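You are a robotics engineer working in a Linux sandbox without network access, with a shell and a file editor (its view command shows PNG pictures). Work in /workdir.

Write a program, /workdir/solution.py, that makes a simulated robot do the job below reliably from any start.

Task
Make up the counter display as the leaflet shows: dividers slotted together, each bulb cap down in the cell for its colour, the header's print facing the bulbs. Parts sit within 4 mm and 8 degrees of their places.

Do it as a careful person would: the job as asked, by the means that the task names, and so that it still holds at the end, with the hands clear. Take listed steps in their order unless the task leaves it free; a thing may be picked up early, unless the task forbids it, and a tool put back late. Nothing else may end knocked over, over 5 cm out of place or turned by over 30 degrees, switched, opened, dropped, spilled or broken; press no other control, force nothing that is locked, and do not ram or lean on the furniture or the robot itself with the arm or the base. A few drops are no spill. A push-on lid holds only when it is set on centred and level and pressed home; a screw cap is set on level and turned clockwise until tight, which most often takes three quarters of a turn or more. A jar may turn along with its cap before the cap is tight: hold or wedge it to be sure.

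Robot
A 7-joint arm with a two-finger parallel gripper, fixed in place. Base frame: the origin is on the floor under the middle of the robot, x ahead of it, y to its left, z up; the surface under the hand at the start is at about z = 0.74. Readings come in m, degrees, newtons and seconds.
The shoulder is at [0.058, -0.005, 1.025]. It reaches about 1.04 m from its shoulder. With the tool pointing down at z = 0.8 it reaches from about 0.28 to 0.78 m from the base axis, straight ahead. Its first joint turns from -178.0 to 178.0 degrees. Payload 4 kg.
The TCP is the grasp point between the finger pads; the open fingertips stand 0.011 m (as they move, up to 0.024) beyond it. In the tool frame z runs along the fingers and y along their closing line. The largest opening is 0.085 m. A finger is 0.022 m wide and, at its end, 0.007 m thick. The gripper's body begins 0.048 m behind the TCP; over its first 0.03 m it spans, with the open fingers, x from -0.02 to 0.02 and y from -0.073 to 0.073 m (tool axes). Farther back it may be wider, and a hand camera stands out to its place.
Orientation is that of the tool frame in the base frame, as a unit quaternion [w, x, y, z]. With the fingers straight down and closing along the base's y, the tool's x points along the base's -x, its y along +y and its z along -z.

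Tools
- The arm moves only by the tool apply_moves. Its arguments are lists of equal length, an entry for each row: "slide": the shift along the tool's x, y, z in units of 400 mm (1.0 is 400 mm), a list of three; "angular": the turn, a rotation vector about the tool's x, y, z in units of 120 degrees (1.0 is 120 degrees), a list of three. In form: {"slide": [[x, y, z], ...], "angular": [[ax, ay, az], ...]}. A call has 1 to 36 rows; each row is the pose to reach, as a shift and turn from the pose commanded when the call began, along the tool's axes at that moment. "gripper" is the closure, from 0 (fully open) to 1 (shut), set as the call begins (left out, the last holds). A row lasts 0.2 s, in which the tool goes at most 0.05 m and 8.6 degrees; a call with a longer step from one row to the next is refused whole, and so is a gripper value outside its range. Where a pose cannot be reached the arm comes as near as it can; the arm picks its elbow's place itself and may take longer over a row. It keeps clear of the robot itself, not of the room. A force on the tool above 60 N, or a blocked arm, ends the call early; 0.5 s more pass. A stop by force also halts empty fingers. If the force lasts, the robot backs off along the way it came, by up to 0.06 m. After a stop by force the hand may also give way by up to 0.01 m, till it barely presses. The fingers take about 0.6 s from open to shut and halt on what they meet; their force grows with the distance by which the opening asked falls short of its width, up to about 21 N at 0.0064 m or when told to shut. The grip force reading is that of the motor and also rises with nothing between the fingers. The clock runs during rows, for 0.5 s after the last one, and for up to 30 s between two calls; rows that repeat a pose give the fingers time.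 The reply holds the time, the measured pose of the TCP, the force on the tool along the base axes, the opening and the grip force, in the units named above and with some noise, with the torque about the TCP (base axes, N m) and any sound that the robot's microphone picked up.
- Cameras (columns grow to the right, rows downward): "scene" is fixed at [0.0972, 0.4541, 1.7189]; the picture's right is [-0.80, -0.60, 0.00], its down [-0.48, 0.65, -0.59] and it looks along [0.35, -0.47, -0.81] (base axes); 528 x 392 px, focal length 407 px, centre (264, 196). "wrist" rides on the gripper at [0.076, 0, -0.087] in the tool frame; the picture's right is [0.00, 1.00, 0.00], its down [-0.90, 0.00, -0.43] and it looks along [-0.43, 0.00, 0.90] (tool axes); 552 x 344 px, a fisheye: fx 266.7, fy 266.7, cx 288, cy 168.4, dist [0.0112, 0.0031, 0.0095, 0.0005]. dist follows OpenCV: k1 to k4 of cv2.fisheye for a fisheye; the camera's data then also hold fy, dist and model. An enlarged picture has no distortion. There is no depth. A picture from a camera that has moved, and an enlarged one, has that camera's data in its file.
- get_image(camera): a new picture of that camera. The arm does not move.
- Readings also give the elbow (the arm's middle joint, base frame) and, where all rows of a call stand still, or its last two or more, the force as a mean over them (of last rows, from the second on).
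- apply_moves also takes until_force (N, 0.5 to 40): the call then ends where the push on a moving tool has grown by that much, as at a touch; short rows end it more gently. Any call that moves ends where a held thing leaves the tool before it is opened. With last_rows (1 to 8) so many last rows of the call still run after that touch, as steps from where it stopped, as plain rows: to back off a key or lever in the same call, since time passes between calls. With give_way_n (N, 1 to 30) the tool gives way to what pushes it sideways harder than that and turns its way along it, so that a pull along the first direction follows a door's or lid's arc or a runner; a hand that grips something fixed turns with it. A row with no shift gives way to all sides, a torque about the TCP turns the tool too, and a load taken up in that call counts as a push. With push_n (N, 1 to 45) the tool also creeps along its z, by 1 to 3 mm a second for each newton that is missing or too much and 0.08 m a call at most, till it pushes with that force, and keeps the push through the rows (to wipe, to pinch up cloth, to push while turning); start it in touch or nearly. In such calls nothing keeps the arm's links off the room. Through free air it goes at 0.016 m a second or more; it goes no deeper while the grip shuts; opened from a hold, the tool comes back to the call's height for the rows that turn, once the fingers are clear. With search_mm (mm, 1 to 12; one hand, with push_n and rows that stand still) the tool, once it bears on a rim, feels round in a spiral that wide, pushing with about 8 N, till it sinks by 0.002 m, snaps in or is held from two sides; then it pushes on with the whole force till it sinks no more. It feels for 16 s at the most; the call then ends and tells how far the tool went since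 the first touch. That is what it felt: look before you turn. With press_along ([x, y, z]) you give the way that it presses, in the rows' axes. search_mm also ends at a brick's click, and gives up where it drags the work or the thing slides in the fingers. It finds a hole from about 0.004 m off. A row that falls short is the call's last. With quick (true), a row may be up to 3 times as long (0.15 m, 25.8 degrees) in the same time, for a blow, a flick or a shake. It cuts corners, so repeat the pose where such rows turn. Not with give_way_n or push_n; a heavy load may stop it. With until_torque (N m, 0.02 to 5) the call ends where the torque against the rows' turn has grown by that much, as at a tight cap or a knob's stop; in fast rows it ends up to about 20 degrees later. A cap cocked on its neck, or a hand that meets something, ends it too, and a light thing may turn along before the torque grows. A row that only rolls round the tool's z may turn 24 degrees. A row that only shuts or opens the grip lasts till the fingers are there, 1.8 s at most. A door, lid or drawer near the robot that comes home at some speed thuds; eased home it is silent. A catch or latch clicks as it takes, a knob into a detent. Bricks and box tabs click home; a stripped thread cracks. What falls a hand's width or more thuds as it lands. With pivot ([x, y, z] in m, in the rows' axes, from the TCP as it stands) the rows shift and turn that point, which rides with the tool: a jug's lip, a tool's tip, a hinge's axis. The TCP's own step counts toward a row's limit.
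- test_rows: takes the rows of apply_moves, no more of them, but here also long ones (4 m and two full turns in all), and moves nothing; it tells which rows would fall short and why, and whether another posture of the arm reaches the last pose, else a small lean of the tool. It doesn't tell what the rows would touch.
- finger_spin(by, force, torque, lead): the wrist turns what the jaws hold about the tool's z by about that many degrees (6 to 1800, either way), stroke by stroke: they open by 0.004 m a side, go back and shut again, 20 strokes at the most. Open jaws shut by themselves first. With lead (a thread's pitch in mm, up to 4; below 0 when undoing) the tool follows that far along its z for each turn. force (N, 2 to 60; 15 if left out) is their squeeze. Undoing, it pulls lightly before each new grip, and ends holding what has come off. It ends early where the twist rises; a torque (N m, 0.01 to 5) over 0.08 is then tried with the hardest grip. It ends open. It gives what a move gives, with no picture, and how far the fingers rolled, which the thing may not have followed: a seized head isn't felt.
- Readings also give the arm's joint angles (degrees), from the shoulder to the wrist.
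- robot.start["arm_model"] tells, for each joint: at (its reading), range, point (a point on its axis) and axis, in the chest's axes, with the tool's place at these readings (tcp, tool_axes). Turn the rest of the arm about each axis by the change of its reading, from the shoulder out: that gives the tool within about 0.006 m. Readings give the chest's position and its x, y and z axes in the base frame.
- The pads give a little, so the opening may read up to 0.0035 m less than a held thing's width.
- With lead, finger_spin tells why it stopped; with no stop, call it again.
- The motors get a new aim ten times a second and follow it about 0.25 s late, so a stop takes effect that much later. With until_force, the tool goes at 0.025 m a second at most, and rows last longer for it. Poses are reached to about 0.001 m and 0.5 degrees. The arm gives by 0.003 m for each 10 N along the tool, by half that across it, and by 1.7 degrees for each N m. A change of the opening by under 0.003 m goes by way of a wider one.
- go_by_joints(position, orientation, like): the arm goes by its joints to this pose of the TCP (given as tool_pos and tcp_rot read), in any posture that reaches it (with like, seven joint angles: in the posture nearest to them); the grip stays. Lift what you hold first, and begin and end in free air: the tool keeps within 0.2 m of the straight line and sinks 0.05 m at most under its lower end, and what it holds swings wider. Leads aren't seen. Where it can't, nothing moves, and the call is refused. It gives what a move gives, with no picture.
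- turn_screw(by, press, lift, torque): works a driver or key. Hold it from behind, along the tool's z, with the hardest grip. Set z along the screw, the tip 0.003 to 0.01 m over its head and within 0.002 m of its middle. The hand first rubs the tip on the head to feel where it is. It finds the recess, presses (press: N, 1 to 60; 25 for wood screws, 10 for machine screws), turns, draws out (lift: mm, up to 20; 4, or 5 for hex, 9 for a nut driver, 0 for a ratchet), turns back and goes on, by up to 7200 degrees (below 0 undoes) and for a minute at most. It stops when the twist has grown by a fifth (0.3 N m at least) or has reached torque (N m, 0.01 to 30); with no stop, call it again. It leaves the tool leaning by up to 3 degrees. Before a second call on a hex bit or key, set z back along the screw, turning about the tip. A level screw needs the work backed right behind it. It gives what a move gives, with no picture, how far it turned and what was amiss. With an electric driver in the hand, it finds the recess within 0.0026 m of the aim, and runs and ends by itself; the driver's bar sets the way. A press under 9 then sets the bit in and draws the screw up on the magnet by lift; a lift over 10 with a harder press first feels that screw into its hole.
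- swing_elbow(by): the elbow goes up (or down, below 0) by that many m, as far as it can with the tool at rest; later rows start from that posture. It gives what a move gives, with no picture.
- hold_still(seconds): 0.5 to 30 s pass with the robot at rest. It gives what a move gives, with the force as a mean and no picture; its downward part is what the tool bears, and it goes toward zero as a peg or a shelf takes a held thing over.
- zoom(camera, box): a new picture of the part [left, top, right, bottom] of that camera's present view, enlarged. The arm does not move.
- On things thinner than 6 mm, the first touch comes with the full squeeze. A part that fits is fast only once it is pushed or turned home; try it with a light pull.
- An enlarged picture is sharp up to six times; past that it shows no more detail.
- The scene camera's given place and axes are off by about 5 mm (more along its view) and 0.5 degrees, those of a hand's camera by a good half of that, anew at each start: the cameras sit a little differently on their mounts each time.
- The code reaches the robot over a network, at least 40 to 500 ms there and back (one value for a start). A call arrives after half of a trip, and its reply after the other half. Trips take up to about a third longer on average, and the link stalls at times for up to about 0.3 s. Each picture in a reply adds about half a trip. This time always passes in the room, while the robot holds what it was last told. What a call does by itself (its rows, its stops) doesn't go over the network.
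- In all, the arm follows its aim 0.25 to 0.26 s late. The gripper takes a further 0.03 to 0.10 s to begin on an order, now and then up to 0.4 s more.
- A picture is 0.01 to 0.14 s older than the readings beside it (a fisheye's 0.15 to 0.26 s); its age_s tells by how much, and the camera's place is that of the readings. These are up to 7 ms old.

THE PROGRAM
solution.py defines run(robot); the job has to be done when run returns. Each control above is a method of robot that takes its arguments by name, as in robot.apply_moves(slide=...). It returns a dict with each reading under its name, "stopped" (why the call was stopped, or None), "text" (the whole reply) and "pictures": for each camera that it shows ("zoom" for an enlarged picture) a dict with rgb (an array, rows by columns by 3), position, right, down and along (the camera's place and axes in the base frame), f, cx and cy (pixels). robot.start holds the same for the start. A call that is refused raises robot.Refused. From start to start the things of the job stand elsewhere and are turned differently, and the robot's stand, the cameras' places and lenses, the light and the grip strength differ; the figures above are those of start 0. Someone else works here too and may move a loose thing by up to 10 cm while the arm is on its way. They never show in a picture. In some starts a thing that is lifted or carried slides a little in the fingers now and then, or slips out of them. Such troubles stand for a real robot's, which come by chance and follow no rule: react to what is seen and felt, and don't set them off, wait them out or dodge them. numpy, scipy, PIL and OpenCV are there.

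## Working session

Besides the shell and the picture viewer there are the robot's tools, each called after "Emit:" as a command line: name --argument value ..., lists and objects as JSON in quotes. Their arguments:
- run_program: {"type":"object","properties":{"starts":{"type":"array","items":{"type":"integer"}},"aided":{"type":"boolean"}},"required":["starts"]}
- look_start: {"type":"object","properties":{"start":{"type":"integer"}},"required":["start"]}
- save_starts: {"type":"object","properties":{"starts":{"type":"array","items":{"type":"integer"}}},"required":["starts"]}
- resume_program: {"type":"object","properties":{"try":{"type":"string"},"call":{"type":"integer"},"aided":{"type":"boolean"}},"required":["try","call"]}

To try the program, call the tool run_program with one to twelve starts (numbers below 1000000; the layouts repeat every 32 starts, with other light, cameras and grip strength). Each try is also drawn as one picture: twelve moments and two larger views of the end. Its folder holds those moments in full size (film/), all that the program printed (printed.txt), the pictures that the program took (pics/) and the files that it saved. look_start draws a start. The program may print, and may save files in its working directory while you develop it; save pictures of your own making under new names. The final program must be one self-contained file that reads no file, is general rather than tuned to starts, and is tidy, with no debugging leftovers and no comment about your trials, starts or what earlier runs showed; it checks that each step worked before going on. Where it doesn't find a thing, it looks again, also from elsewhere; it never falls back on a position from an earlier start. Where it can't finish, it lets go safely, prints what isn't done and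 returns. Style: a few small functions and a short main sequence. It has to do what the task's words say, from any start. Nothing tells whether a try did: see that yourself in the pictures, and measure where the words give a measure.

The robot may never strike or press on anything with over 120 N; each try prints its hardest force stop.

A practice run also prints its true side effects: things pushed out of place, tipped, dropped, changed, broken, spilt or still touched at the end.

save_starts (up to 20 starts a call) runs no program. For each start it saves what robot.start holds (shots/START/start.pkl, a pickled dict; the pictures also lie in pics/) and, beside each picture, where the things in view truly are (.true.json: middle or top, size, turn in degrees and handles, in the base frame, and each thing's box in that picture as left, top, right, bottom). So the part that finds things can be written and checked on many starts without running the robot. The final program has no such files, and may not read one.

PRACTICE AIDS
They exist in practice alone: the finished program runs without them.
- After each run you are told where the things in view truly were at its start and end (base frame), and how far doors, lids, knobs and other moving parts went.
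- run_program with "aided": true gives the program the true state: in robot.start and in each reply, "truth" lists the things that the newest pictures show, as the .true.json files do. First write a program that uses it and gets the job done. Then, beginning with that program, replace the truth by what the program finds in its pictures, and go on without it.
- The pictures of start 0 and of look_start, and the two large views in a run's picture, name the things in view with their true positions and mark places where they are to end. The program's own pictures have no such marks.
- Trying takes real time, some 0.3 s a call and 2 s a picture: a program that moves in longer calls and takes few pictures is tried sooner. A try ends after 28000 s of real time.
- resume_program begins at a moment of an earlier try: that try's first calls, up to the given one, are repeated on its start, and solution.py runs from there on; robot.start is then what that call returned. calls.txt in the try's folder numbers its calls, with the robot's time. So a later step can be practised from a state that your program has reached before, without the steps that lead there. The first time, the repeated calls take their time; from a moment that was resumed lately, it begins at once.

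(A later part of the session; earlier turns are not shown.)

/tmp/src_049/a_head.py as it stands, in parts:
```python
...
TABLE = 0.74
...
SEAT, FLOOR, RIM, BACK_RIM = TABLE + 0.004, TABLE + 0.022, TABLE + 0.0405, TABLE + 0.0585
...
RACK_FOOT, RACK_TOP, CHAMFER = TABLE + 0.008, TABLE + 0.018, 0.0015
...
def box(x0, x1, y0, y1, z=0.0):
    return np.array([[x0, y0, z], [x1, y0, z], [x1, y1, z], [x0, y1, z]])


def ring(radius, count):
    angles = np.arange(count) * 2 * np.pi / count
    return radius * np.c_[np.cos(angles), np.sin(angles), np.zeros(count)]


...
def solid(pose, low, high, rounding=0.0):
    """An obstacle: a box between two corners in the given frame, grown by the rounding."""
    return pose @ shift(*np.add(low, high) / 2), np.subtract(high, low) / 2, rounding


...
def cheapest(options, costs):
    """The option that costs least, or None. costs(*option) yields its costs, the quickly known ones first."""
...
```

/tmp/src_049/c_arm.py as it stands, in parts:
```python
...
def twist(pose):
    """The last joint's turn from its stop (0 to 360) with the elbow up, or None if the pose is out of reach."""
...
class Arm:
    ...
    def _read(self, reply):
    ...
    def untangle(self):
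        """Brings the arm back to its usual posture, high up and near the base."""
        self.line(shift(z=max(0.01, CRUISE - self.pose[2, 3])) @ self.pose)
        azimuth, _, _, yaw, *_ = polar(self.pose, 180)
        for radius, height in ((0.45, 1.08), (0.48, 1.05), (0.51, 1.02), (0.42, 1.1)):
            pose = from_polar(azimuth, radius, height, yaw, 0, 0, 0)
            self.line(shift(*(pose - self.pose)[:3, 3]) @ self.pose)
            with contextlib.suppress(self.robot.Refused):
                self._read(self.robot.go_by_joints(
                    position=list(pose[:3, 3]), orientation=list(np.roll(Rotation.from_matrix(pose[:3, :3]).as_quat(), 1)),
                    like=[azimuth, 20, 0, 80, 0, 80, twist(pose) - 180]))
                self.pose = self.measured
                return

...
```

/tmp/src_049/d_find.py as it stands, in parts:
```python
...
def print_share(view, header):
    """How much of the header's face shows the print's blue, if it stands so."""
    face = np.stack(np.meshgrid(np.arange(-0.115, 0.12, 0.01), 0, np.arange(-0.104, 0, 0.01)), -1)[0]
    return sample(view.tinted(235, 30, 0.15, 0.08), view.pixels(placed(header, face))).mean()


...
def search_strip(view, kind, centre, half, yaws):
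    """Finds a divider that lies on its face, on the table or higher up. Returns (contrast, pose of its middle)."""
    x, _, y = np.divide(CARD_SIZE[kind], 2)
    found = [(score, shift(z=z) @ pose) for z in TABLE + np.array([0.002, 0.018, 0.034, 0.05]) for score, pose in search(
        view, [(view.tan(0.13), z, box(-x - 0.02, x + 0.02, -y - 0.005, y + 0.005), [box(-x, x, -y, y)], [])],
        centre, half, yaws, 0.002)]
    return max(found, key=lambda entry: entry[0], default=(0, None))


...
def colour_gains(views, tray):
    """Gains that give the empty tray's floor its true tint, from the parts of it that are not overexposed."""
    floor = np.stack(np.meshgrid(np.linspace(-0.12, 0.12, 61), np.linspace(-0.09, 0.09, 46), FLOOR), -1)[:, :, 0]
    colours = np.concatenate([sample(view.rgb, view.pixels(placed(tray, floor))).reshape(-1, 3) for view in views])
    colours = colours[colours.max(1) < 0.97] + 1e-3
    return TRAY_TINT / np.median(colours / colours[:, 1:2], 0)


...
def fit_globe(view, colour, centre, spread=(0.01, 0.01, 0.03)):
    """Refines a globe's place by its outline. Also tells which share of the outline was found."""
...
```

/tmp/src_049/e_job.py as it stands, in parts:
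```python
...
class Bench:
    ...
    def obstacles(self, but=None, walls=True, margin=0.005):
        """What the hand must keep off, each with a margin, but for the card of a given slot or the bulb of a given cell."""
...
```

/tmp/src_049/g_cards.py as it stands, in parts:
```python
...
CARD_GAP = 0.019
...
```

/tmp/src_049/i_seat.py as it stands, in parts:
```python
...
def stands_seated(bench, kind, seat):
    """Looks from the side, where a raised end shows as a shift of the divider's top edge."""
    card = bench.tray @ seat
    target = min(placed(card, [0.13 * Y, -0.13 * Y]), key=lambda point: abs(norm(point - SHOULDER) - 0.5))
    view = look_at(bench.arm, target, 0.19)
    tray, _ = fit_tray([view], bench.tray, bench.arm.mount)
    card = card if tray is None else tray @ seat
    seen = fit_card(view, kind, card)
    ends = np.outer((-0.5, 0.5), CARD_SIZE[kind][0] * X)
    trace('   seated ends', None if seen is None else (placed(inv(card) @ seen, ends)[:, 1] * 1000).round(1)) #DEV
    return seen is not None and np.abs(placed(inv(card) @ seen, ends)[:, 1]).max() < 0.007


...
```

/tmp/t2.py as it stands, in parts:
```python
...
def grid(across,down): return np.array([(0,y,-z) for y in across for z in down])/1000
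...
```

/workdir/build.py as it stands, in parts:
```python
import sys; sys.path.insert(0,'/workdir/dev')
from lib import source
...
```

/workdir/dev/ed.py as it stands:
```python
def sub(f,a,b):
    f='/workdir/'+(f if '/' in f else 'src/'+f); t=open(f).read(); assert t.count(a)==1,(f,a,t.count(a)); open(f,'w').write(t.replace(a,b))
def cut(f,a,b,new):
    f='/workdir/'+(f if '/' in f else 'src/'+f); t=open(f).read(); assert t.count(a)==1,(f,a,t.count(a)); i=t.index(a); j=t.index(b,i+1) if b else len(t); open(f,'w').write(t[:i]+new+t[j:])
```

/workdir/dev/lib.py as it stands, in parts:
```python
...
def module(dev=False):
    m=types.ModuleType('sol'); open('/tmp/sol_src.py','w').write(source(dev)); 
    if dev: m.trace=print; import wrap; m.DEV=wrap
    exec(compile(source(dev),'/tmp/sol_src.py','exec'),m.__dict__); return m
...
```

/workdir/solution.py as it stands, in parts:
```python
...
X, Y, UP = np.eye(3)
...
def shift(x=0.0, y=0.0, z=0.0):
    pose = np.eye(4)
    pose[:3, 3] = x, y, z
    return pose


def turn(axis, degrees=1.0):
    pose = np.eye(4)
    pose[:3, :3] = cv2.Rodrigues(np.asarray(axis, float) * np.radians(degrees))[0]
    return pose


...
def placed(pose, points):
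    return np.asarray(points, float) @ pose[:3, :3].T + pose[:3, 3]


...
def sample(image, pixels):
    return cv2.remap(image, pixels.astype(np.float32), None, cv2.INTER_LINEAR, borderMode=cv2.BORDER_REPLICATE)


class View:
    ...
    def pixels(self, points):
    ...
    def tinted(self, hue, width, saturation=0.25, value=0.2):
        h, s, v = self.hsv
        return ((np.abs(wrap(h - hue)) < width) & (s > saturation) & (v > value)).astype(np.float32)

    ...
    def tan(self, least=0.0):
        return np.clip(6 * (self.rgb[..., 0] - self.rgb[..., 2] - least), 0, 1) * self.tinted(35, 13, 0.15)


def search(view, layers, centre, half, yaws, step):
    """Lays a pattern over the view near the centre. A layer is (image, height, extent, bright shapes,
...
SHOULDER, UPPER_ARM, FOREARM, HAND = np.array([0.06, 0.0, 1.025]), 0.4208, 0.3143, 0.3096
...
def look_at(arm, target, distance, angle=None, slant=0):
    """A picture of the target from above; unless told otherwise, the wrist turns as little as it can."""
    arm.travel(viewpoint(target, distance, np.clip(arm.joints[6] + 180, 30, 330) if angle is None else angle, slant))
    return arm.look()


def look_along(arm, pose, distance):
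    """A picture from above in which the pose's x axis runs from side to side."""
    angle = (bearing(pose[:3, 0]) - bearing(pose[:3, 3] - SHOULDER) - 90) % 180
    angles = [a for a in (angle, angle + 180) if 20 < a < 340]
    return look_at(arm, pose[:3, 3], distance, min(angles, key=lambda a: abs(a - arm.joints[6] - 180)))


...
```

View /workdir/v/a.png

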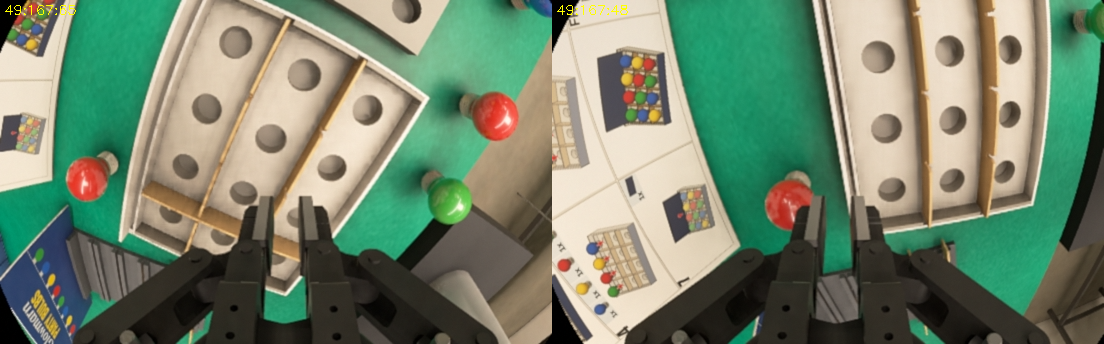

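```bash
cd /workdir && cat > /tmp/e1.py <<'EOF'
import sys; sys.path.insert(0,'/workdir/dev')
from ed import *
sub('i_seat.py','''    target = min(placed(card, [0.13 * Y, -0.13 * Y]), key=lambda point: abs(norm(point - SHOULDER) - 0.5))
    view = look_at(bench.arm, target, 0.19)
''','''    sides = [card @ shift(y=y) @ turn(UP, 90) for y in (0.13, -0.13)]
    view = look_along(bench.arm, min(sides, key=lambda side: abs(norm(side[:3, 3] - SHOULDER) - 0.5)), 0.19)
''')
EOF
python /tmp/e1.py; python build.py final; for n in $(awk 'length>120{print NR}' solution.py); do sed -n ${n}p solution.py; done; grep -n "look_at(" solution.py | cut -c1-150; python build.py
```

```text
1503 lines
                    position=list(pose[:3, 3]), orientation=list(np.roll(Rotation.from_matrix(pose[:3, :3]).as_quat(), 1)),
    found = [(score, shift(z=z) @ pose) for z in TABLE + np.array([0.002, 0.018, 0.034, 0.05]) for score, pose in search(
    near_notch = np.stack(np.meshgrid(np.arange(-0.007, 0.0071, 0.0005), np.arange(0.003, 0.0101, 0.001), 0), -1)[:, :, 0]
    seen, found = fit_globe(view, colour, fit_globe(view, colour, centre, (0.005, 0.005, 0.005))[0], (0.003, 0.003, 0.003))
        """What the hand must keep off, each with a margin, but for the card of a given slot or the bulb of a given cell."""
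PINCHES = {"header": (0.014, 0.007, range(-18, 19, 3), CARD_GAP), "standing": (0.011, 0.016, range(-30, 31, 3), CARD_GAP),
    """Stands up a bulb that leans in its hole: the closing fingers push it one way, then the hand draws it the other."""
    bare = [solid(bench.rack, (-0.075, -0.1, 0), (0.075, 0.14, RACK_TOP), 0.003)] + bench.obstacles(slot, margin=0.0)[1:]
        yield 100 * abs(offset) + (5 * (abs(pitch) + abs(roll)) if on_table else 0.5 * abs(pitch) + (roll - 12) ** 2 / 15)
    best = cheapest(itertools.product(offsets, range(-40, 41, 8), range(-12, 29, 4), (0, 180), range(len(places))), costs)
    it upright. The upper finger keeps still meanwhile, as a stop for the bottom edge. False if something is in the way."""
790:def look_at(arm, target, distance, angle=None, slant=0):
800:    return look_at(arm, pose[:3, 3], distance, min(angles, key=lambda a: abs(a - arm.joints[6] - 180)))
818:            view = look_at(arm, placed(guess, FLOOR * UP), 0.33)
832:        view = look_at(bench.arm, placed(guess, RACK_FOOT * UP), 0.38, angle)
845:    views = [look_at(arm, middle + off * aside, distance, angle, slant)
859:        view = look_at(bench.arm, placed(bench.tray, FLOOR * UP), distance, angle)
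873:        found = read_plan(look_at(bench.arm, target, 0.38 - slant / 800, 25 if bench.arm.joints[6] < 0 else 335, slant))
891:            bench.note_bulbs(look_at(bench.arm, target, 0.36, 90 if bench.arm.joints[6] < 0 else 270))
940:        view = look_at(arm, target, 0.4)
1029:        view = look_at(bench.arm, target, 0.17)
1052:        view = look_at(bench.arm, ahead, distance, angle)
1176:    view = look_at(bench.arm, centre, 0.22)
1214:            bench.note_bulbs(look_at(arm, arm.pose[:3, 3] * [1, 1, 0] + (TABLE + GLOBE) * UP, 0.3))
1493:        look_at(arm, arm.pose[:3, 3] * [1, 1, 0] + TABLE * UP, 0.4)
1554 lines
```

```bash
cd /workdir && cat > /tmp/e1.py <<'EOF'
import sys; sys.path.insert(0,'/workdir/dev')
from ed import *
sub('c_arm.py','''            with contextlib.suppress(self.robot.Refused):
                self._read(self.robot.go_by_joints(
                    position=list(pose[:3, 3]), orientation=list(np.roll(Rotation.from_matrix(pose[:3, :3]).as_quat(), 1)),
                    like=[azimuth, 20, 0, 80, 0, 80, twist(pose) - 180]))
''','''            quaternion = np.roll(Rotation.from_matrix(pose[:3, :3]).as_quat(), 1)
            with contextlib.suppress(self.robot.Refused):
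                self._read(self.robot.go_by_joints(position=list(pose[:3, 3]), orientation=list(quaternion),
                                                   like=[azimuth, 20, 0, 80, 0, 80, twist(pose) - 180]))
''')
cut('d_find.py','''    found = [(score, shift(z=z) @ pose) for z in TABLE''','''    return max(found, key=lambda entry: entry[0], default''','''    shapes = box(-x - 0.02, x + 0.02, -y - 0.005, y + 0.005), [box(-x, x, -y, y)], []
    found = [(score, shift(z=z) @ pose) for z in TABLE + np.array([0.002, 0.018, 0.034, 0.05])
             for score, pose in search(view, [(view.tan(0.13), z, *shapes)], centre, half, yaws, 0.002)]
''')
sub('a_head.py','''def ring(radius, count):''','''def grid(xs, ys, z=0.0):
    return np.array([[(x, y, z) for x in xs] for y in ys])


def ring(radius, count):''')
sub('d_find.py','''np.stack(np.meshgrid(np.arange(-0.007, 0.0071, 0.0005), np.arange(0.003, 0.0101, 0.001), 0), -1)[:, :, 0]''','''grid(np.arange(-0.007, 0.0071, 0.0005), np.arange(0.003, 0.0101, 0.001))''')
sub('d_find.py','''np.stack(np.meshgrid(np.linspace(-0.12, 0.12, 61), np.linspace(-0.09, 0.09, 46), FLOOR), -1)[:, :, 0]''','''grid(np.linspace(-0.12, 0.12, 61), np.linspace(-0.09, 0.09, 46), FLOOR)''')
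sub('d_find.py','''    face = np.stack(np.meshgrid(np.arange(-0.115, 0.12, 0.01), 0, np.arange(-0.104, 0, 0.01)), -1)[0]
    return sample(view.tinted(235, 30, 0.15, 0.08), view.pixels(placed(header, face))).mean()''','''    face = placed(header @ turn(X, 90), grid(np.arange(-0.115, 0.12, 0.01), np.arange(-0.104, 0, 0.01)))
    return sample(view.tinted(235, 30, 0.15, 0.08), view.pixels(face)).mean()''')
sub('d_find.py','''    seen, found = fit_globe(view, colour, fit_globe(view, colour, centre, (0.005, 0.005, 0.005))[0], (0.003, 0.003, 0.003))
''','''    seen, _ = fit_globe(view, colour, centre, (0.005, 0.005, 0.005))
    seen, found = fit_globe(view, colour, seen, (0.003, 0.003, 0.003))
''')
sub('e_job.py','''each with a margin, but for the card of a given slot or the bulb of a given cell."""''','''each with a margin, but for the card of a slot or the bulb of a cell."""''')
sub('g_cards.py','''PINCHES = {"header": (0.014, 0.007, range(-18, 19, 3), CARD_GAP), "standing": (0.011, 0.016, range(-30, 31, 3), CARD_GAP),
''','''PINCHES = {"header": (0.014, 0.007, range(-18, 19, 3), CARD_GAP),
           "standing": (0.011, 0.016, range(-30, 31, 3), CARD_GAP),
''')
sub('h_bulbs.py','''"""Stands up a bulb that leans in its hole: the closing fingers push it one way, then the hand draws it the other."""''','''"""Stands up a bulb that leans in its hole: the closing fingers push it one way, the hand draws it the other."""''')
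sub('h_stray.py','''    bare = [solid(bench.rack, (-0.075, -0.1, 0), (0.075, 0.14, RACK_TOP), 0.003)] + bench.obstacles(slot, margin=0.0)[1:]
''','''    rack = solid(bench.rack, (-0.075, -0.1, 0), (0.075, 0.14, RACK_TOP), 0.003)
    bare = [rack] + bench.obstacles(slot, margin=0.0)[1:]
''')
sub('h_stray.py','''        yield 100 * abs(offset) + (5 * (abs(pitch) + abs(roll)) if on_table else 0.5 * abs(pitch) + (roll - 12) ** 2 / 15)
''','''        yield 100 * abs(offset)
        yield 5 * (abs(pitch) + abs(roll)) if on_table else 0.5 * abs(pitch) + (roll - 12) ** 2 / 15
''')
sub('h_stray.py','''    best = cheapest(itertools.product(offsets, range(-40, 41, 8), range(-12, 29, 4), (0, 180), range(len(places))), costs)
''','''    options = itertools.product(offsets, range(-40, 41, 8), range(-12, 29, 4), (0, 180), range(len(places)))
    best = cheapest(options, costs)
''')
sub('h_stray.py','''    it upright. The upper finger keeps still meanwhile, as a stop for the bottom edge. False if something is in the way."""''','''    it upright. The upper finger keeps still, as a stop for the bottom edge. False if something is in the way."""''')
EOF
python /tmp/e1.py; python build.py final; awk 'length>120{print NR}' solution.py; cat > /tmp/t.py <<'EOF'
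import sys; sys.path.insert(0,'/workdir/dev')
from lib import *
m=module()
a=np.stack(np.meshgrid(np.arange(-0.115, 0.12, 0.01), 0, np.arange(-0.104, 0, 0.01)), -1)[0]
b=m.placed(m.turn(m.X,90),m.grid(np.arange(-0.115, 0.12, 0.01), np.arange(-0.104, 0, 0.01)))
print(np.abs(a-b.transpose(1,0,2)).max())
a=np.stack(np.meshgrid(np.arange(-0.007, 0.0071, 0.0005), np.arange(0.003, 0.0101, 0.001), 0), -1)[:, :, 0]
print(np.abs(a-m.grid(np.arange(-0.007, 0.0071, 0.0005), np.arange(0.003, 0.0101, 0.001))).max())
EOF
python /tmp/t.py; python build.py; cp -r src /tmp/src_050
```

```text
1512 lines
6.3681633555662364e-18
0.0
1563 lines
```

Emit:
run_program --starts '[199,168,170,171,172,173,192,193,195,196,197,198]' --aided true

```text
start 199: the program ran to its end; ended at 666 s after 332 calls; force stops 0; side effects: none; picture: runs/050_start199/film.png
truly, at the start (base frame, m): display tray middle [0.425, -0.065, 0.769], turned -89.0 degrees; long divider middle [0.525, 0.227, 0.761], turned -80.0 degrees; long divider middle [0.567, 0.234, 0.761], turned -80.0 degrees; short divider middle [0.401, 0.205, 0.761], turned -80.0 degrees; short divider middle [0.443, 0.213, 0.761], turned -80.0 degrees; short divider middle [0.484, 0.22, 0.761], turned -80.0 degrees; header card middle [0.606, 0.241, 0.823], turned -80.0 degrees; yellow party bulb middle [0.548, -0.519, 0.776], turned -36.0 degrees; blue party bulb middle [0.55, -0.403, 0.776], turned 61.0 degrees; green party bulb middle [0.617, -0.22, 0.776], turned -157.0 degrees; red party bulb middle [0.573, 0.016, 0.776], turned -111.0 degrees; blue party bulb middle [0.275, -0.359, 0.776], turned -64.0 degrees; green party bulb middle [0.441, -0.44, 0.78], turned -90.0 degrees; red party bulb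 middle [0.264, -0.224, 0.776], turned 136.0 degrees; yellow party bulb middle [0.44, -0.316, 0.78], turned -90.0 degrees; green party bulb middle [0.248, -0.134, 0.776], turned 45.0 degrees
truly, at the end (base frame, m): display tray middle [0.427, -0.065, 0.769], turned -89.0 degrees; long divider middle [0.455, -0.065, 0.775], turned -89.0 degrees; long divider middle [0.392, -0.066, 0.775], turned -89.0 degrees; short divider middle [0.425, -0.127, 0.775], turned -179.0 degrees; short divider middle [0.423, -0.066, 0.775], turned -179.0 degrees; short divider middle [0.422, -0.003, 0.775], turned -179.0 degrees; header card middle [0.524, -0.065, 0.819], turned -89.0 degrees; yellow party bulb middle [0.36, 0.026, 0.78], turned 11.0 degrees; blue party bulb middle [0.422, 0.027, 0.78], turned 107.0 degrees; green party bulb middle [0.423, -0.035, 0.78], turned -126.0 degrees; red party bulb middle [0.485, -0.033, 0.78], turned -124.0 degrees; blue party bulb middle [0.361, -0.036, 0.78], turned -3.0 degrees; green party bulb middle [0.362, -0.097, 0.78], turned -58.0 degrees; red party bulb middle [0.424, -0.096, 0.78], turned -178.0 degrees; yellow party bulb middle [0.486, -0.095, 0.78], turned -58.0 degrees; green party bulb middle [0.484, 0.03, 0.78], turned 91.0 degrees
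calls 332 real s 559

start 168: the program ran to its end; ended at 606 s after 336 calls; force stops 0; side effects: none; picture: runs/050_start168/film.png
truly, at the start (base frame, m): display tray middle [0.546, 0.126, 0.769], turned -85.0 degrees; long divider middle [0.51, 0.446, 0.761], turned -107.0 degrees; long divider middle [0.55, 0.434, 0.761], turned -107.0 degrees; short divider middle [0.389, 0.484, 0.761], turned -107.0 degrees; short divider middle [0.429, 0.471, 0.761], turned -107.0 degrees; short divider middle [0.469, 0.459, 0.761], turned -107.0 degrees; header card middle [0.587, 0.422, 0.823], turned -107.0 degrees; yellow party bulb middle [0.693, -0.361, 0.776], turned -152.0 degrees; blue party bulb middle [0.345, -0.284, 0.776], turned 8.0 degrees; green party bulb middle [0.775, -0.226, 0.776], turned 68.0 degrees; red party bulb middle [0.658, -0.063, 0.776], turned -10.0 degrees; blue party bulb middle [0.509, -0.413, 0.776], turned 179.0 degrees; green party bulb middle [0.374, -0.163, 0.776], turned 10.0 degrees; red party bulb middle [0.525, -0.112, 0.78], turned -90.0 degrees; yellow party bulb middle [0.378, -0.082, 0.776], turned -39.0 degrees; green party bulb middle [0.686, -0.156, 0.776], turned 32.0 degrees
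truly, at the end (base frame, m): display tray middle [0.547, 0.125, 0.769], turned -84.0 degrees; long divider middle [0.575, 0.127, 0.775], turned -85.0 degrees; long divider middle [0.513, 0.122, 0.775], turned -84.0 degrees; short divider middle [0.55, 0.063, 0.775], turned -175.0 degrees; short divider middle [0.544, 0.125, 0.775], turned -175.0 degrees; short divider middle [0.538, 0.186, 0.775], turned -176.0 degrees; header card middle [0.643, 0.135, 0.819], turned -84.0 degrees; yellow party bulb middle [0.473, 0.212, 0.78], turned -101.0 degrees; blue party bulb middle [0.615, 0.038, 0.78], turned 74.0 degrees; green party bulb middle [0.485, 0.088, 0.78], turned 103.0 degrees; red party bulb middle [0.546, 0.094, 0.78], turned 11.0 degrees; blue party bulb middle [0.479, 0.149, 0.78], turned -115.0 degrees; green party bulb middle [0.597, 0.223, 0.78], turned 60.0 degrees; red party bulb middle [0.491, 0.026, 0.78], turned -70.0 degrees; yellow party bulb middle [0.553, 0.032, 0.78], turned -18.0 degrees; green party bulb middle [0.541, 0.156, 0.78], turned 83.0 degrees
calls 336 real s 528

start 170: the program ran to its end; ended at 648 s after 329 calls; force stops 0; side effects: none; picture: runs/050_start170/film.png
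truly, at the start (base frame, m): display tray middle [0.257, 0.378, 0.769], turned -135.0 degrees; long divider middle [0.184, 0.661, 0.761], turned -39.0 degrees; long divider middle [0.211, 0.694, 0.761], turned -39.0 degrees; short divider middle [0.104, 0.564, 0.761], turned -39.0 degrees; short divider middle [0.131, 0.597, 0.761], turned -39.0 degrees; short divider middle [0.157, 0.629, 0.761], turned -39.0 degrees; header card middle [0.236, 0.724, 0.823], turned -39.0 degrees; yellow party bulb middle [0.542, 0.048, 0.776], turned 82.0 degrees; blue party bulb middle [0.779, 0.214, 0.776], turned -52.0 degrees; green party bulb middle [0.432, 0.069, 0.776], turned -150.0 degrees; red party bulb middle [0.493, 0.415, 0.776], turned -72.0 degrees; blue party bulb middle [0.709, 0.0, 0.776], turned -18.0 degrees; green party bulb middle [0.595, -0.056, 0.776], turned 67.0 degrees; red party bulb middle [0.381, 0.264, 0.776], turned 49.0 degrees; yellow party bulb middle [0.581, 0.37, 0.776], turned 176.0 degrees; green party bulb middle [0.674, 0.311, 0.776], turned 141.0 degrees
truly, at the end (base frame, m): display tray middle [0.257, 0.377, 0.769], turned -135.0 degrees; long divider middle [0.276, 0.357, 0.775], turned -135.0 degrees; long divider middle [0.233, 0.402, 0.775], turned -135.0 degrees; short divider middle [0.21, 0.336, 0.775], turned -46.0 degrees; short divider middle [0.254, 0.38, 0.775], turned -46.0 degrees; short divider middle [0.298, 0.424, 0.775], turned -46.0 degrees; header card middle [0.326, 0.31, 0.819], turned -135.0 degrees; yellow party bulb middle [0.275, 0.49, 0.78], turned 142.0 degrees; blue party bulb middle [0.32, 0.446, 0.78], turned -37.0 degrees; green party bulb middle [0.364, 0.402, 0.78], turned -74.0 degrees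; red party bulb middle [0.145, 0.358, 0.78], turned -27.0 degrees; blue party bulb middle [0.232, 0.444, 0.78], turned 60.0 degrees; green party bulb middle [0.188, 0.401, 0.78], turned 143.0 degrees; red party bulb middle [0.32, 0.358, 0.78], turned 64.0 degrees; yellow party bulb middle [0.277, 0.314, 0.78], turned -154.0 degrees; green party bulb middle [0.276, 0.402, 0.78], turned -173.0 degrees
calls 329 real s 544

start 171: the program ran to its end; ended at 612 s after 321 calls; force stops 0; side effects: none; picture: runs/050_start171/film.png
truly, at the start (base frame, m): display tray middle [0.497, -0.012, 0.769], turned -91.0 degrees; long divider middle [0.475, 0.305, 0.761], turned -91.0 degrees; long divider middle [0.517, 0.304, 0.761], turned -91.0 degrees; short divider middle [0.349, 0.307, 0.761], turned -91.0 degrees; short divider middle [0.391, 0.307, 0.761], turned -91.0 degrees; short divider middle [0.433, 0.306, 0.761], turned -91.0 degrees; header card middle [0.557, 0.304, 0.823], turned -91.0 degrees; yellow party bulb middle [0.678, -0.091, 0.776], turned 7.0 degrees; blue party bulb middle [0.658, -0.478, 0.776], turned -133.0 degrees; green party bulb middle [0.336, -0.322, 0.776], turned 159.0 degrees; red party bulb middle [0.688, -0.188, 0.776], turned 160.0 degrees; blue party bulb middle [0.259, -0.043, 0.776], turned -128.0 degrees; green party bulb middle [0.331, -0.14, 0.776], turned -59.0 degrees; red party bulb middle [0.681, 0.076, 0.776], turned 25.0 degrees; yellow party bulb middle [0.387, -0.484, 0.776], turned -114.0 degrees; green party bulb middle [0.544, -0.503, 0.776], turned 74.0 degrees
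truly, at the end (base frame, m): display tray middle [0.498, -0.012, 0.769], turned -91.0 degrees; long divider middle [0.526, -0.012, 0.775], turned -92.0 degrees; long divider middle [0.464, -0.012, 0.775], turned -92.0 degrees; short divider middle [0.493, -0.074, 0.775], turned 179.0 degrees; short divider middle [0.495, -0.012, 0.775], turned -180.0 degrees; short divider middle [0.496, 0.05, 0.775], turned -180.0 degrees; header card middle [0.595, -0.015, 0.819], turned -91.0 degrees; yellow party bulb middle [0.556, -0.045, 0.78], turned 21.0 degrees; blue party bulb middle [0.434, 0.02, 0.78], turned -75.0 degrees; green party bulb middle [0.496, 0.019, 0.78], turned -158.0 degrees; red party bulb middle [0.43, -0.104, 0.78], turned 173.0 degrees; blue party bulb middle [0.555, -0.107, 0.78], turned -129.0 degrees; green party bulb middle [0.559, 0.079, 0.78], turned -45.0 degrees; red party bulb middle [0.494, -0.043, 0.78], turned 8.0 degrees; yellow party bulb middle [0.436, 0.082, 0.78], turned -10.0 degrees; green party bulb middle [0.432, -0.042, 0.78], turned 118.0 degrees
calls 321 real s 524

start 172: the program ran to its end; ended at 701 s after 352 calls; force stops 0; side effects: none; picture: runs/050_start172/film.png
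truly, at the start (base frame, m): display tray middle [0.382, 0.393, 0.769], turned -29.0 degrees; long divider middle [0.198, 0.669, 0.761], turned -66.0 degrees; long divider middle [0.237, 0.686, 0.761], turned -66.0 degrees; short divider middle [0.083, 0.618, 0.761], turned -66.0 degrees; short divider middle [0.121, 0.635, 0.761], turned -66.0 degrees; short divider middle [0.16, 0.652, 0.761], turned -66.0 degrees; header card middle [0.273, 0.702, 0.823], turned -66.0 degrees; yellow party bulb middle [0.617, 0.468, 0.776], turned 119.0 degrees; blue party bulb middle [0.715, 0.005, 0.776], turned 146.0 degrees; green party bulb middle [0.732, 0.169, 0.78], turned -45.0 degrees; red party bulb middle [0.6, 0.301, 0.78], turned -45.0 degrees; blue party bulb middle [0.818, 0.257, 0.776], turned 42.0 degrees; green party bulb middle [0.616, 0.0, 0.776], turned 102.0 degrees; red party bulb middle [0.497, 0.562, 0.776], turned -3.0 degrees; yellow party bulb middle [0.6, 0.213, 0.78], turned -45.0 degrees; green party bulb middle [0.505, 0.104, 0.776], turned 7.0 degrees
truly, at the end (base frame, m): display tray middle [0.382, 0.399, 0.769], turned -28.0 degrees; long divider middle [0.394, 0.423, 0.775], turned -28.0 degrees; long divider middle [0.365, 0.369, 0.775], turned -28.0 degrees; short divider middle [0.434, 0.367, 0.775], turned -117.0 degrees; short divider middle [0.38, 0.396, 0.775], turned -118.0 degrees; short divider middle [0.325, 0.425, 0.775], turned -118.0 degrees; header card middle [0.426, 0.485, 0.819], turned -28.0 degrees; yellow party bulb middle [0.436, 0.437, 0.78], turned 151.0 degrees; blue party bulb middle [0.323, 0.356, 0.78], turned -151.0 degrees; green party bulb middle [0.352, 0.411, 0.78], turned 17.0 degrees; red party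 bulb middle [0.407, 0.381, 0.78], turned -28.0 degrees; blue party bulb middle [0.491, 0.406, 0.78], turned 59.0 degrees; green party bulb middle [0.378, 0.327, 0.78], turned 149.0 degrees; red party bulb middle [0.382, 0.464, 0.78], turned -16.0 degrees; yellow party bulb middle [0.462, 0.352, 0.78], turned -28.0 degrees; green party bulb middle [0.326, 0.494, 0.78], turned 95.0 degrees
calls 352 real s 608

start 173: the program ran to its end; ended at 671 s after 376 calls; force stops 0; side effects: none; picture: runs/050_start173/film.png
truly, at the start (base frame, m): display tray middle [0.441, 0.017, 0.769], turned -97.0 degrees; long divider middle [0.451, 0.335, 0.761], turned -114.0 degrees; long divider middle [0.489, 0.318, 0.761], turned -114.0 degrees; short divider middle [0.336, 0.386, 0.761], turned -114.0 degrees; short divider middle [0.374, 0.369, 0.761], turned -114.0 degrees; short divider middle [0.412, 0.352, 0.761], turned -114.0 degrees; header card middle [0.525, 0.302, 0.823], turned -114.0 degrees; yellow party bulb middle [0.505, -0.509, 0.776], turned -61.0 degrees; blue party bulb middle [0.537, -0.336, 0.78], turned -90.0 degrees; green party bulb middle [0.687, -0.385, 0.776], turned 56.0 degrees; red party bulb middle [0.627, -0.282, 0.776], turned 13.0 degrees; blue party bulb middle [0.31, -0.256, 0.776], turned -149.0 degrees; green party bulb middle [0.628, -0.475, 0.776], turned 148.0 degrees; red party bulb middle [0.611, -0.076, 0.776], turned 69.0 degrees; yellow party bulb middle [0.638, -0.153, 0.776], turned -36.0 degrees; green party bulb middle [0.321, -0.356, 0.776], turned 55.0 degrees
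truly, at the end (base frame, m): display tray middle [0.44, 0.016, 0.769], turned -97.0 degrees; long divider middle [0.468, 0.013, 0.775], turned -97.0 degrees; long divider middle [0.406, 0.019, 0.775], turned -97.0 degrees; short divider middle [0.429, -0.046, 0.775], turned 174.0 degrees; short divider middle [0.437, 0.016, 0.775], turned 175.0 degrees; short divider middle [0.444, 0.078, 0.775], turned 175.0 degrees; header card middle [0.536, 0.002, 0.819], turned -97.0 degrees; yellow party bulb middle [0.386, 0.116, 0.78], turned -23.0 degrees; blue party bulb middle [0.448, 0.109, 0.78], turned -52.0 degrees; green party bulb middle [0.44, 0.046, 0.78], turned 94.0 degrees; red party bulb middle [0.363, -0.069, 0.78], turned -20.0 degrees; blue party bulb middle [0.487, -0.084, 0.78], turned -111.0 degrees; green party bulb middle [0.371, -0.007, 0.78], turned -174.0 degrees; red party bulb middle [0.502, 0.039, 0.78], turned 77.0 degrees; yellow party bulb middle [0.425, -0.077, 0.78], turned -27.0 degrees; green party bulb middle [0.51, 0.101, 0.78], turned 108.0 degrees
calls 376 real s 596

start 192: the program ran to its end; ended at 700 s after 325 calls; force stops 0; side effects: none; picture: runs/050_start192/film.png
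truly, at the start (base frame, m): display tray middle [0.551, -0.003, 0.769], turned -90.0 degrees; long divider middle [0.588, 0.308, 0.761], turned -91.0 degrees; long divider middle [0.63, 0.307, 0.761], turned -91.0 degrees; short divider middle [0.462, 0.311, 0.761], turned -91.0 degrees; short divider middle [0.504, 0.31, 0.761], turned -91.0 degrees; short divider middle [0.546, 0.309, 0.761], turned -91.0 degrees; header card middle [0.669, 0.306, 0.823], turned -91.0 degrees; yellow party bulb middle [0.586, -0.468, 0.776], turned -158.0 degrees; blue party bulb middle [0.653, -0.402, 0.776], turned -90.0 degrees; green party bulb middle [0.306, -0.331, 0.776], turned -177.0 degrees; red party bulb middle [0.327, -0.252, 0.776], turned -65.0 degrees; blue party bulb middle [0.475, -0.336, 0.78], turned -90.0 degrees; green party bulb middle [0.369, -0.408, 0.776], turned 4.0 degrees; red party bulb middle [0.475, -0.212, 0.78], turned -90.0 degrees; yellow party bulb middle [0.351, -0.102, 0.776], turned 152.0 degrees; green party bulb middle [0.639, -0.277, 0.776], turned 79.0 degrees
truly, at the end (base frame, m): display tray middle [0.554, -0.004, 0.769], turned -90.0 degrees; long divider middle [0.582, -0.005, 0.775], turned -90.0 degrees; long divider middle [0.52, -0.004, 0.775], turned -90.0 degrees; short divider middle [0.551, -0.067, 0.775], turned 179.0 degrees; short divider middle [0.551, -0.005, 0.775], turned 180.0 degrees; short divider middle [0.551, 0.057, 0.775], turned 180.0 degrees; header card middle [0.651, -0.004, 0.819], turned -90.0 degrees; yellow party bulb middle [0.489, 0.088, 0.78], turned -113.0 degrees; blue party bulb middle [0.551, 0.088, 0.78], turned -45.0 degrees; green party bulb middle [0.551, 0.027, 0.78], turned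 -117.0 degrees; red party bulb middle [0.489, -0.097, 0.78], turned -35.0 degrees; blue party bulb middle [0.613, -0.097, 0.78], turned -60.0 degrees; green party bulb middle [0.489, -0.035, 0.78], turned 64.0 degrees; red party bulb middle [0.613, 0.027, 0.78], turned -74.0 degrees; yellow party bulb middle [0.613, -0.034, 0.78], turned -178.0 degrees; green party bulb middle [0.613, 0.09, 0.78], turned 110.0 degrees
calls 325 real s 584

start 193: the program ran to its end; ended at 707 s after 344 calls; force stops 0; side effects: none; picture: runs/050_start193/film.png
truly, at the start (base frame, m): display tray middle [0.584, -0.193, 0.769], turned -137.0 degrees; long divider middle [0.819, -0.028, 0.761], turned -126.0 degrees; long divider middle [0.853, -0.052, 0.761], turned -126.0 degrees; short divider middle [0.716, 0.045, 0.761], turned -126.0 degrees; short divider middle [0.75, 0.021, 0.761], turned -126.0 degrees; short divider middle [0.784, -0.003, 0.761], turned -126.0 degrees; header card middle [0.885, -0.075, 0.823], turned -126.0 degrees; yellow party bulb middle [0.357, -0.594, 0.759], turned -121.0 degrees; blue party bulb middle [0.586, -0.584, 0.776], turned 75.0 degrees; green party bulb middle [0.228, -0.3, 0.776], turned 5.0 degrees; red party bulb middle [0.442, -0.388, 0.78], turned -135.0 degrees; blue party bulb middle [0.538, -0.439, 0.776], turned -121.0 degrees; green party bulb middle [0.126, -0.406, 0.776], turned -52.0 degrees; red party bulb middle [0.406, -0.487, 0.776], turned -164.0 degrees; yellow party bulb middle [0.359, -0.16, 0.776], turned -160.0 degrees; green party bulb middle [0.159, -0.504, 0.776], turned 48.0 degrees
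truly, at the end (base frame, m): display tray middle [0.584, -0.193, 0.769], turned -137.0 degrees; long divider middle [0.603, -0.212, 0.775], turned -137.0 degrees; long divider middle [0.56, -0.167, 0.775], turned -137.0 degrees; short divider middle [0.537, -0.232, 0.775], turned 134.0 degrees; short divider middle [0.582, -0.19, 0.775], turned 134.0 degrees; short divider middle [0.627, -0.147, 0.775], turned -46.0 degrees; header card middle [0.649, -0.264, 0.819], turned -137.0 degrees; yellow party bulb middle [0.607, -0.081, 0.78], turned 40.0 degrees; blue party bulb middle [0.562, -0.124, 0.78], turned 89.0 degrees; green party bulb middle [0.692, -0.172, 0.78], turned 48.0 degrees; red party bulb middle [0.559, -0.212, 0.78], turned -107.0 degrees; blue party bulb middle [0.556, -0.299, 0.78], turned -108.0 degrees; green party bulb middle [0.604, -0.17, 0.78], turned 21.0 degrees; red party bulb middle [0.472, -0.208, 0.78], turned -136.0 degrees; yellow party bulb middle [0.601, -0.256, 0.78], turned -162.0 degrees; green party bulb middle [0.515, -0.166, 0.78], turned 180.0 degrees
calls 344 real s 569

start 195: the program ran to its end; ended at 576 s after 314 calls; force stops 0; side effects: none; picture: runs/050_start195/film.png
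truly, at the start (base frame, m): display tray middle [0.447, 0.044, 0.769], turned -7.0 degrees; long divider middle [0.508, 0.342, 0.761], turned -105.0 degrees; long divider middle [0.549, 0.331, 0.761], turned -105.0 degrees; short divider middle [0.387, 0.375, 0.761], turned -105.0 degrees; short divider middle [0.427, 0.364, 0.761], turned -105.0 degrees; short divider middle [0.468, 0.353, 0.761], turned -105.0 degrees; header card middle [0.587, 0.321, 0.823], turned -105.0 degrees; yellow party bulb middle [0.674, -0.347, 0.776], turned -21.0 degrees; blue party bulb middle [0.31, -0.255, 0.776], turned 46.0 degrees; green party bulb middle [0.523, -0.504, 0.776], turned -83.0 degrees; red party bulb middle [0.545, -0.168, 0.776], turned 2.0 degrees; blue party bulb middle [0.632, -0.196, 0.776], turned 166.0 degrees; green party bulb middle [0.419, -0.517, 0.776], turned -169.0 degrees; red party bulb middle [0.657, -0.443, 0.776], turned 70.0 degrees; yellow party bulb middle [0.354, -0.123, 0.776], turned 92.0 degrees; green party bulb middle [0.32, -0.35, 0.776], turned -72.0 degrees
truly, at the end (base frame, m): display tray middle [0.447, 0.044, 0.769], turned -6.0 degrees; long divider middle [0.451, 0.07, 0.775], turned 174.0 degrees; long divider middle [0.443, 0.009, 0.775], turned 174.0 degrees; short divider middle [0.509, 0.033, 0.775], turned -98.0 degrees; short divider middle [0.448, 0.04, 0.775], turned -97.0 degrees; short divider middle [0.386, 0.047, 0.775], turned -98.0 degrees; header card middle [0.457, 0.14, 0.819], turned -6.0 degrees; yellow party bulb middle [0.348, -0.01, 0.78], turned 33.0 degrees; blue party bulb middle [0.409, -0.018, 0.78], turned 100.0 degrees; green party bulb middle [0.416, 0.044, 0.78], turned 1.0 degrees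; red party bulb middle [0.478, 0.036, 0.78], turned 40.0 degrees; blue party bulb middle [0.355, 0.05, 0.78], turned -140.0 degrees; green party bulb middle [0.471, -0.025, 0.78], turned -116.0 degrees; red party bulb middle [0.533, -0.032, 0.78], turned 93.0 degrees; yellow party bulb middle [0.485, 0.099, 0.78], turned 146.0 degrees; green party bulb middle [0.362, 0.112, 0.78], turned -4.0 degrees
calls 314 real s 505

start 196: the program ran to its end; ended at 606 s after 319 calls; force stops 0; side effects: none; picture: runs/050_start196/film.png
truly, at the start (base frame, m): display tray middle [0.335, 0.365, 0.769], turned -37.0 degrees; long divider middle [0.136, 0.588, 0.761], turned -58.0 degrees; long divider middle [0.171, 0.61, 0.761], turned -58.0 degrees; short divider middle [0.03, 0.52, 0.761], turned -58.0 degrees; short divider middle [0.065, 0.543, 0.761], turned -58.0 degrees; short divider middle [0.101, 0.565, 0.761], turned -58.0 degrees; header card middle [0.205, 0.632, 0.823], turned -58.0 degrees; yellow party bulb middle [0.443, 0.494, 0.776], turned 157.0 degrees; blue party bulb middle [0.352, 0.114, 0.776], turned -96.0 degrees; green party bulb middle [0.83, 0.253, 0.776], turned 73.0 degrees; red party bulb middle [0.677, 0.363, 0.776], turned -154.0 degrees; blue party bulb middle [0.573, 0.457, 0.776], turned 129.0 degrees; green party bulb middle [0.455, 0.081, 0.776], turned -55.0 degrees; red party bulb middle [0.662, -0.069, 0.776], turned -72.0 degrees; yellow party bulb middle [0.549, 0.197, 0.78], turned -46.0 degrees; green party bulb middle [0.551, -0.049, 0.776], turned -47.0 degrees
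truly, at the end (base frame, m): display tray middle [0.335, 0.365, 0.769], turned -37.0 degrees; long divider middle [0.352, 0.387, 0.775], turned -37.0 degrees; long divider middle [0.315, 0.337, 0.775], turned -37.0 degrees; short divider middle [0.383, 0.325, 0.775], turned -127.0 degrees; short divider middle [0.334, 0.362, 0.775], turned -128.0 degrees; short divider middle [0.283, 0.4, 0.775], turned -127.0 degrees; header card middle [0.394, 0.442, 0.819], turned -37.0 degrees; yellow party bulb middle [0.395, 0.394, 0.78], turned 165.0 degrees; blue party bulb middle [0.445, 0.357, 0.78], turned -73.0 degrees; green party bulb middle [0.321, 0.294, 0.78], turned 127.0 degrees; red party bulb middle [0.357, 0.344, 0.78], turned -131.0 degrees; blue party bulb middle [0.258, 0.419, 0.78], turned 138.0 degrees; green party bulb middle [0.296, 0.468, 0.78], turned -16.0 degrees; red party bulb middle [0.371, 0.257, 0.78], turned -33.0 degrees; yellow party bulb middle [0.221, 0.368, 0.78], turned -7.0 degrees; green party bulb middle [0.308, 0.381, 0.78], turned 22.0 degrees
calls 319 real s 535

start 197: the program ran to its end; ended at 600 s after 324 calls; force stops 0; side effects: none; picture: runs/050_start197/film.png
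truly, at the start (base frame, m): display tray middle [0.461, 0.092, 0.769], turned -91.0 degrees; long divider middle [0.537, 0.397, 0.761], turned -87.0 degrees; long divider middle [0.579, 0.399, 0.761], turned -87.0 degrees; short divider middle [0.412, 0.39, 0.761], turned -87.0 degrees; short divider middle [0.454, 0.393, 0.761], turned -87.0 degrees; short divider middle [0.496, 0.395, 0.761], turned -87.0 degrees; header card middle [0.619, 0.401, 0.823], turned -87.0 degrees; yellow party bulb middle [0.745, -0.208, 0.776], turned 79.0 degrees; blue party bulb middle [0.324, -0.352, 0.776], turned 151.0 degrees; green party bulb middle [0.321, -0.251, 0.776], turned -60.0 degrees; red party bulb middle [0.642, 0.128, 0.776], turned 84.0 degrees; blue party bulb middle [0.475, -0.235, 0.78], turned -91.0 degrees; green party bulb middle [0.71, -0.313, 0.776], turned 20.0 degrees; red party bulb middle [0.371, -0.095, 0.776], turned 28.0 degrees; yellow party bulb middle [0.664, 0.0, 0.776], turned 142.0 degrees; green party bulb middle [0.627, -0.245, 0.776], turned 137.0 degrees
truly, at the end (base frame, m): display tray middle [0.461, 0.092, 0.769], turned -91.0 degrees; long divider middle [0.488, 0.091, 0.775], turned -91.0 degrees; long divider middle [0.426, 0.092, 0.775], turned -91.0 degrees; short divider middle [0.456, 0.03, 0.775], turned 179.0 degrees; short divider middle [0.457, 0.091, 0.775], turned 179.0 degrees; short divider middle [0.459, 0.154, 0.775], turned 179.0 degrees; header card middle [0.557, 0.088, 0.819], turned -91.0 degrees; yellow party bulb middle [0.398, 0.187, 0.78], turned 108.0 degrees; blue party bulb middle [0.396, 0.124, 0.78], turned -135.0 degrees; green party bulb middle [0.522, 0.184, 0.78], turned -1.0 degrees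; red party bulb middle [0.457, 0.061, 0.78], turned 83.0 degrees; blue party bulb middle [0.459, 0.185, 0.78], turned -2.0 degrees; green party bulb middle [0.395, 0.063, 0.78], turned 64.0 degrees; red party bulb middle [0.394, 0.0, 0.78], turned 42.0 degrees; yellow party bulb middle [0.519, 0.059, 0.78], turned 141.0 degrees; green party bulb middle [0.458, 0.123, 0.78], turned -179.0 degrees
calls 324 real s 526

start 198: the program ran to its end; ended at 667 s after 322 calls; force stops 0; side effects: none; picture: runs/050_start198/film.png
truly, at the start (base frame, m): display tray middle [0.271, 0.482, 0.769], turned -47.0 degrees; long divider middle [0.081, 0.699, 0.761], turned -54.0 degrees; long divider middle [0.115, 0.724, 0.761], turned -54.0 degrees; short divider middle [-0.021, 0.625, 0.761], turned -54.0 degrees; short divider middle [0.013, 0.65, 0.761], turned -54.0 degrees; short divider middle [0.047, 0.674, 0.761], turned -54.0 degrees; header card middle [0.147, 0.747, 0.823], turned -54.0 degrees; yellow party bulb middle [0.226, 0.271, 0.776], turned -68.0 degrees; blue party bulb middle [0.466, 0.124, 0.776], turned 138.0 degrees; green party bulb middle [0.527, 0.05, 0.776], turned -175.0 degrees; red party bulb middle [0.546, 0.282, 0.78], turned 177.0 degrees; blue party bulb middle [0.481, 0.54, 0.776], turned -33.0 degrees; green party bulb middle [0.553, 0.46, 0.776], turned -106.0 degrees; red party bulb middle [0.415, 0.328, 0.78], turned -45.0 degrees; yellow party bulb middle [0.711, 0.39, 0.776], turned -151.0 degrees; green party bulb middle [0.359, 0.176, 0.776], turned -90.0 degrees
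truly, at the end (base frame, m): display tray middle [0.271, 0.483, 0.769], turned -47.0 degrees; long divider middle [0.291, 0.501, 0.775], turned -47.0 degrees; long divider middle [0.246, 0.459, 0.775], turned -47.0 degrees; short divider middle [0.311, 0.435, 0.775], turned -137.0 degrees; short divider middle [0.269, 0.48, 0.775], turned -137.0 degrees; short divider middle [0.227, 0.525, 0.775], turned -137.0 degrees; header card middle [0.343, 0.548, 0.819], turned -47.0 degrees; yellow party bulb middle [0.332, 0.413, 0.78], turned -55.0 degrees; blue party bulb middle [0.204, 0.548, 0.78], turned -164.0 degrees; green party bulb middle [0.245, 0.416, 0.78], turned -101.0 degrees; red party bulb middle [0.29, 0.458, 0.78], turned -141.0 degrees; blue party bulb middle [0.378, 0.455, 0.78], turned -20.0 degrees; green party bulb middle [0.249, 0.59, 0.78], turned -63.0 degrees; red party bulb middle [0.293, 0.545, 0.78], turned -17.0 degrees; yellow party bulb middle [0.159, 0.506, 0.78], turned -107.0 degrees; green party bulb middle [0.247, 0.503, 0.78], turned -47.0 degrees
calls 322 real s 545
```

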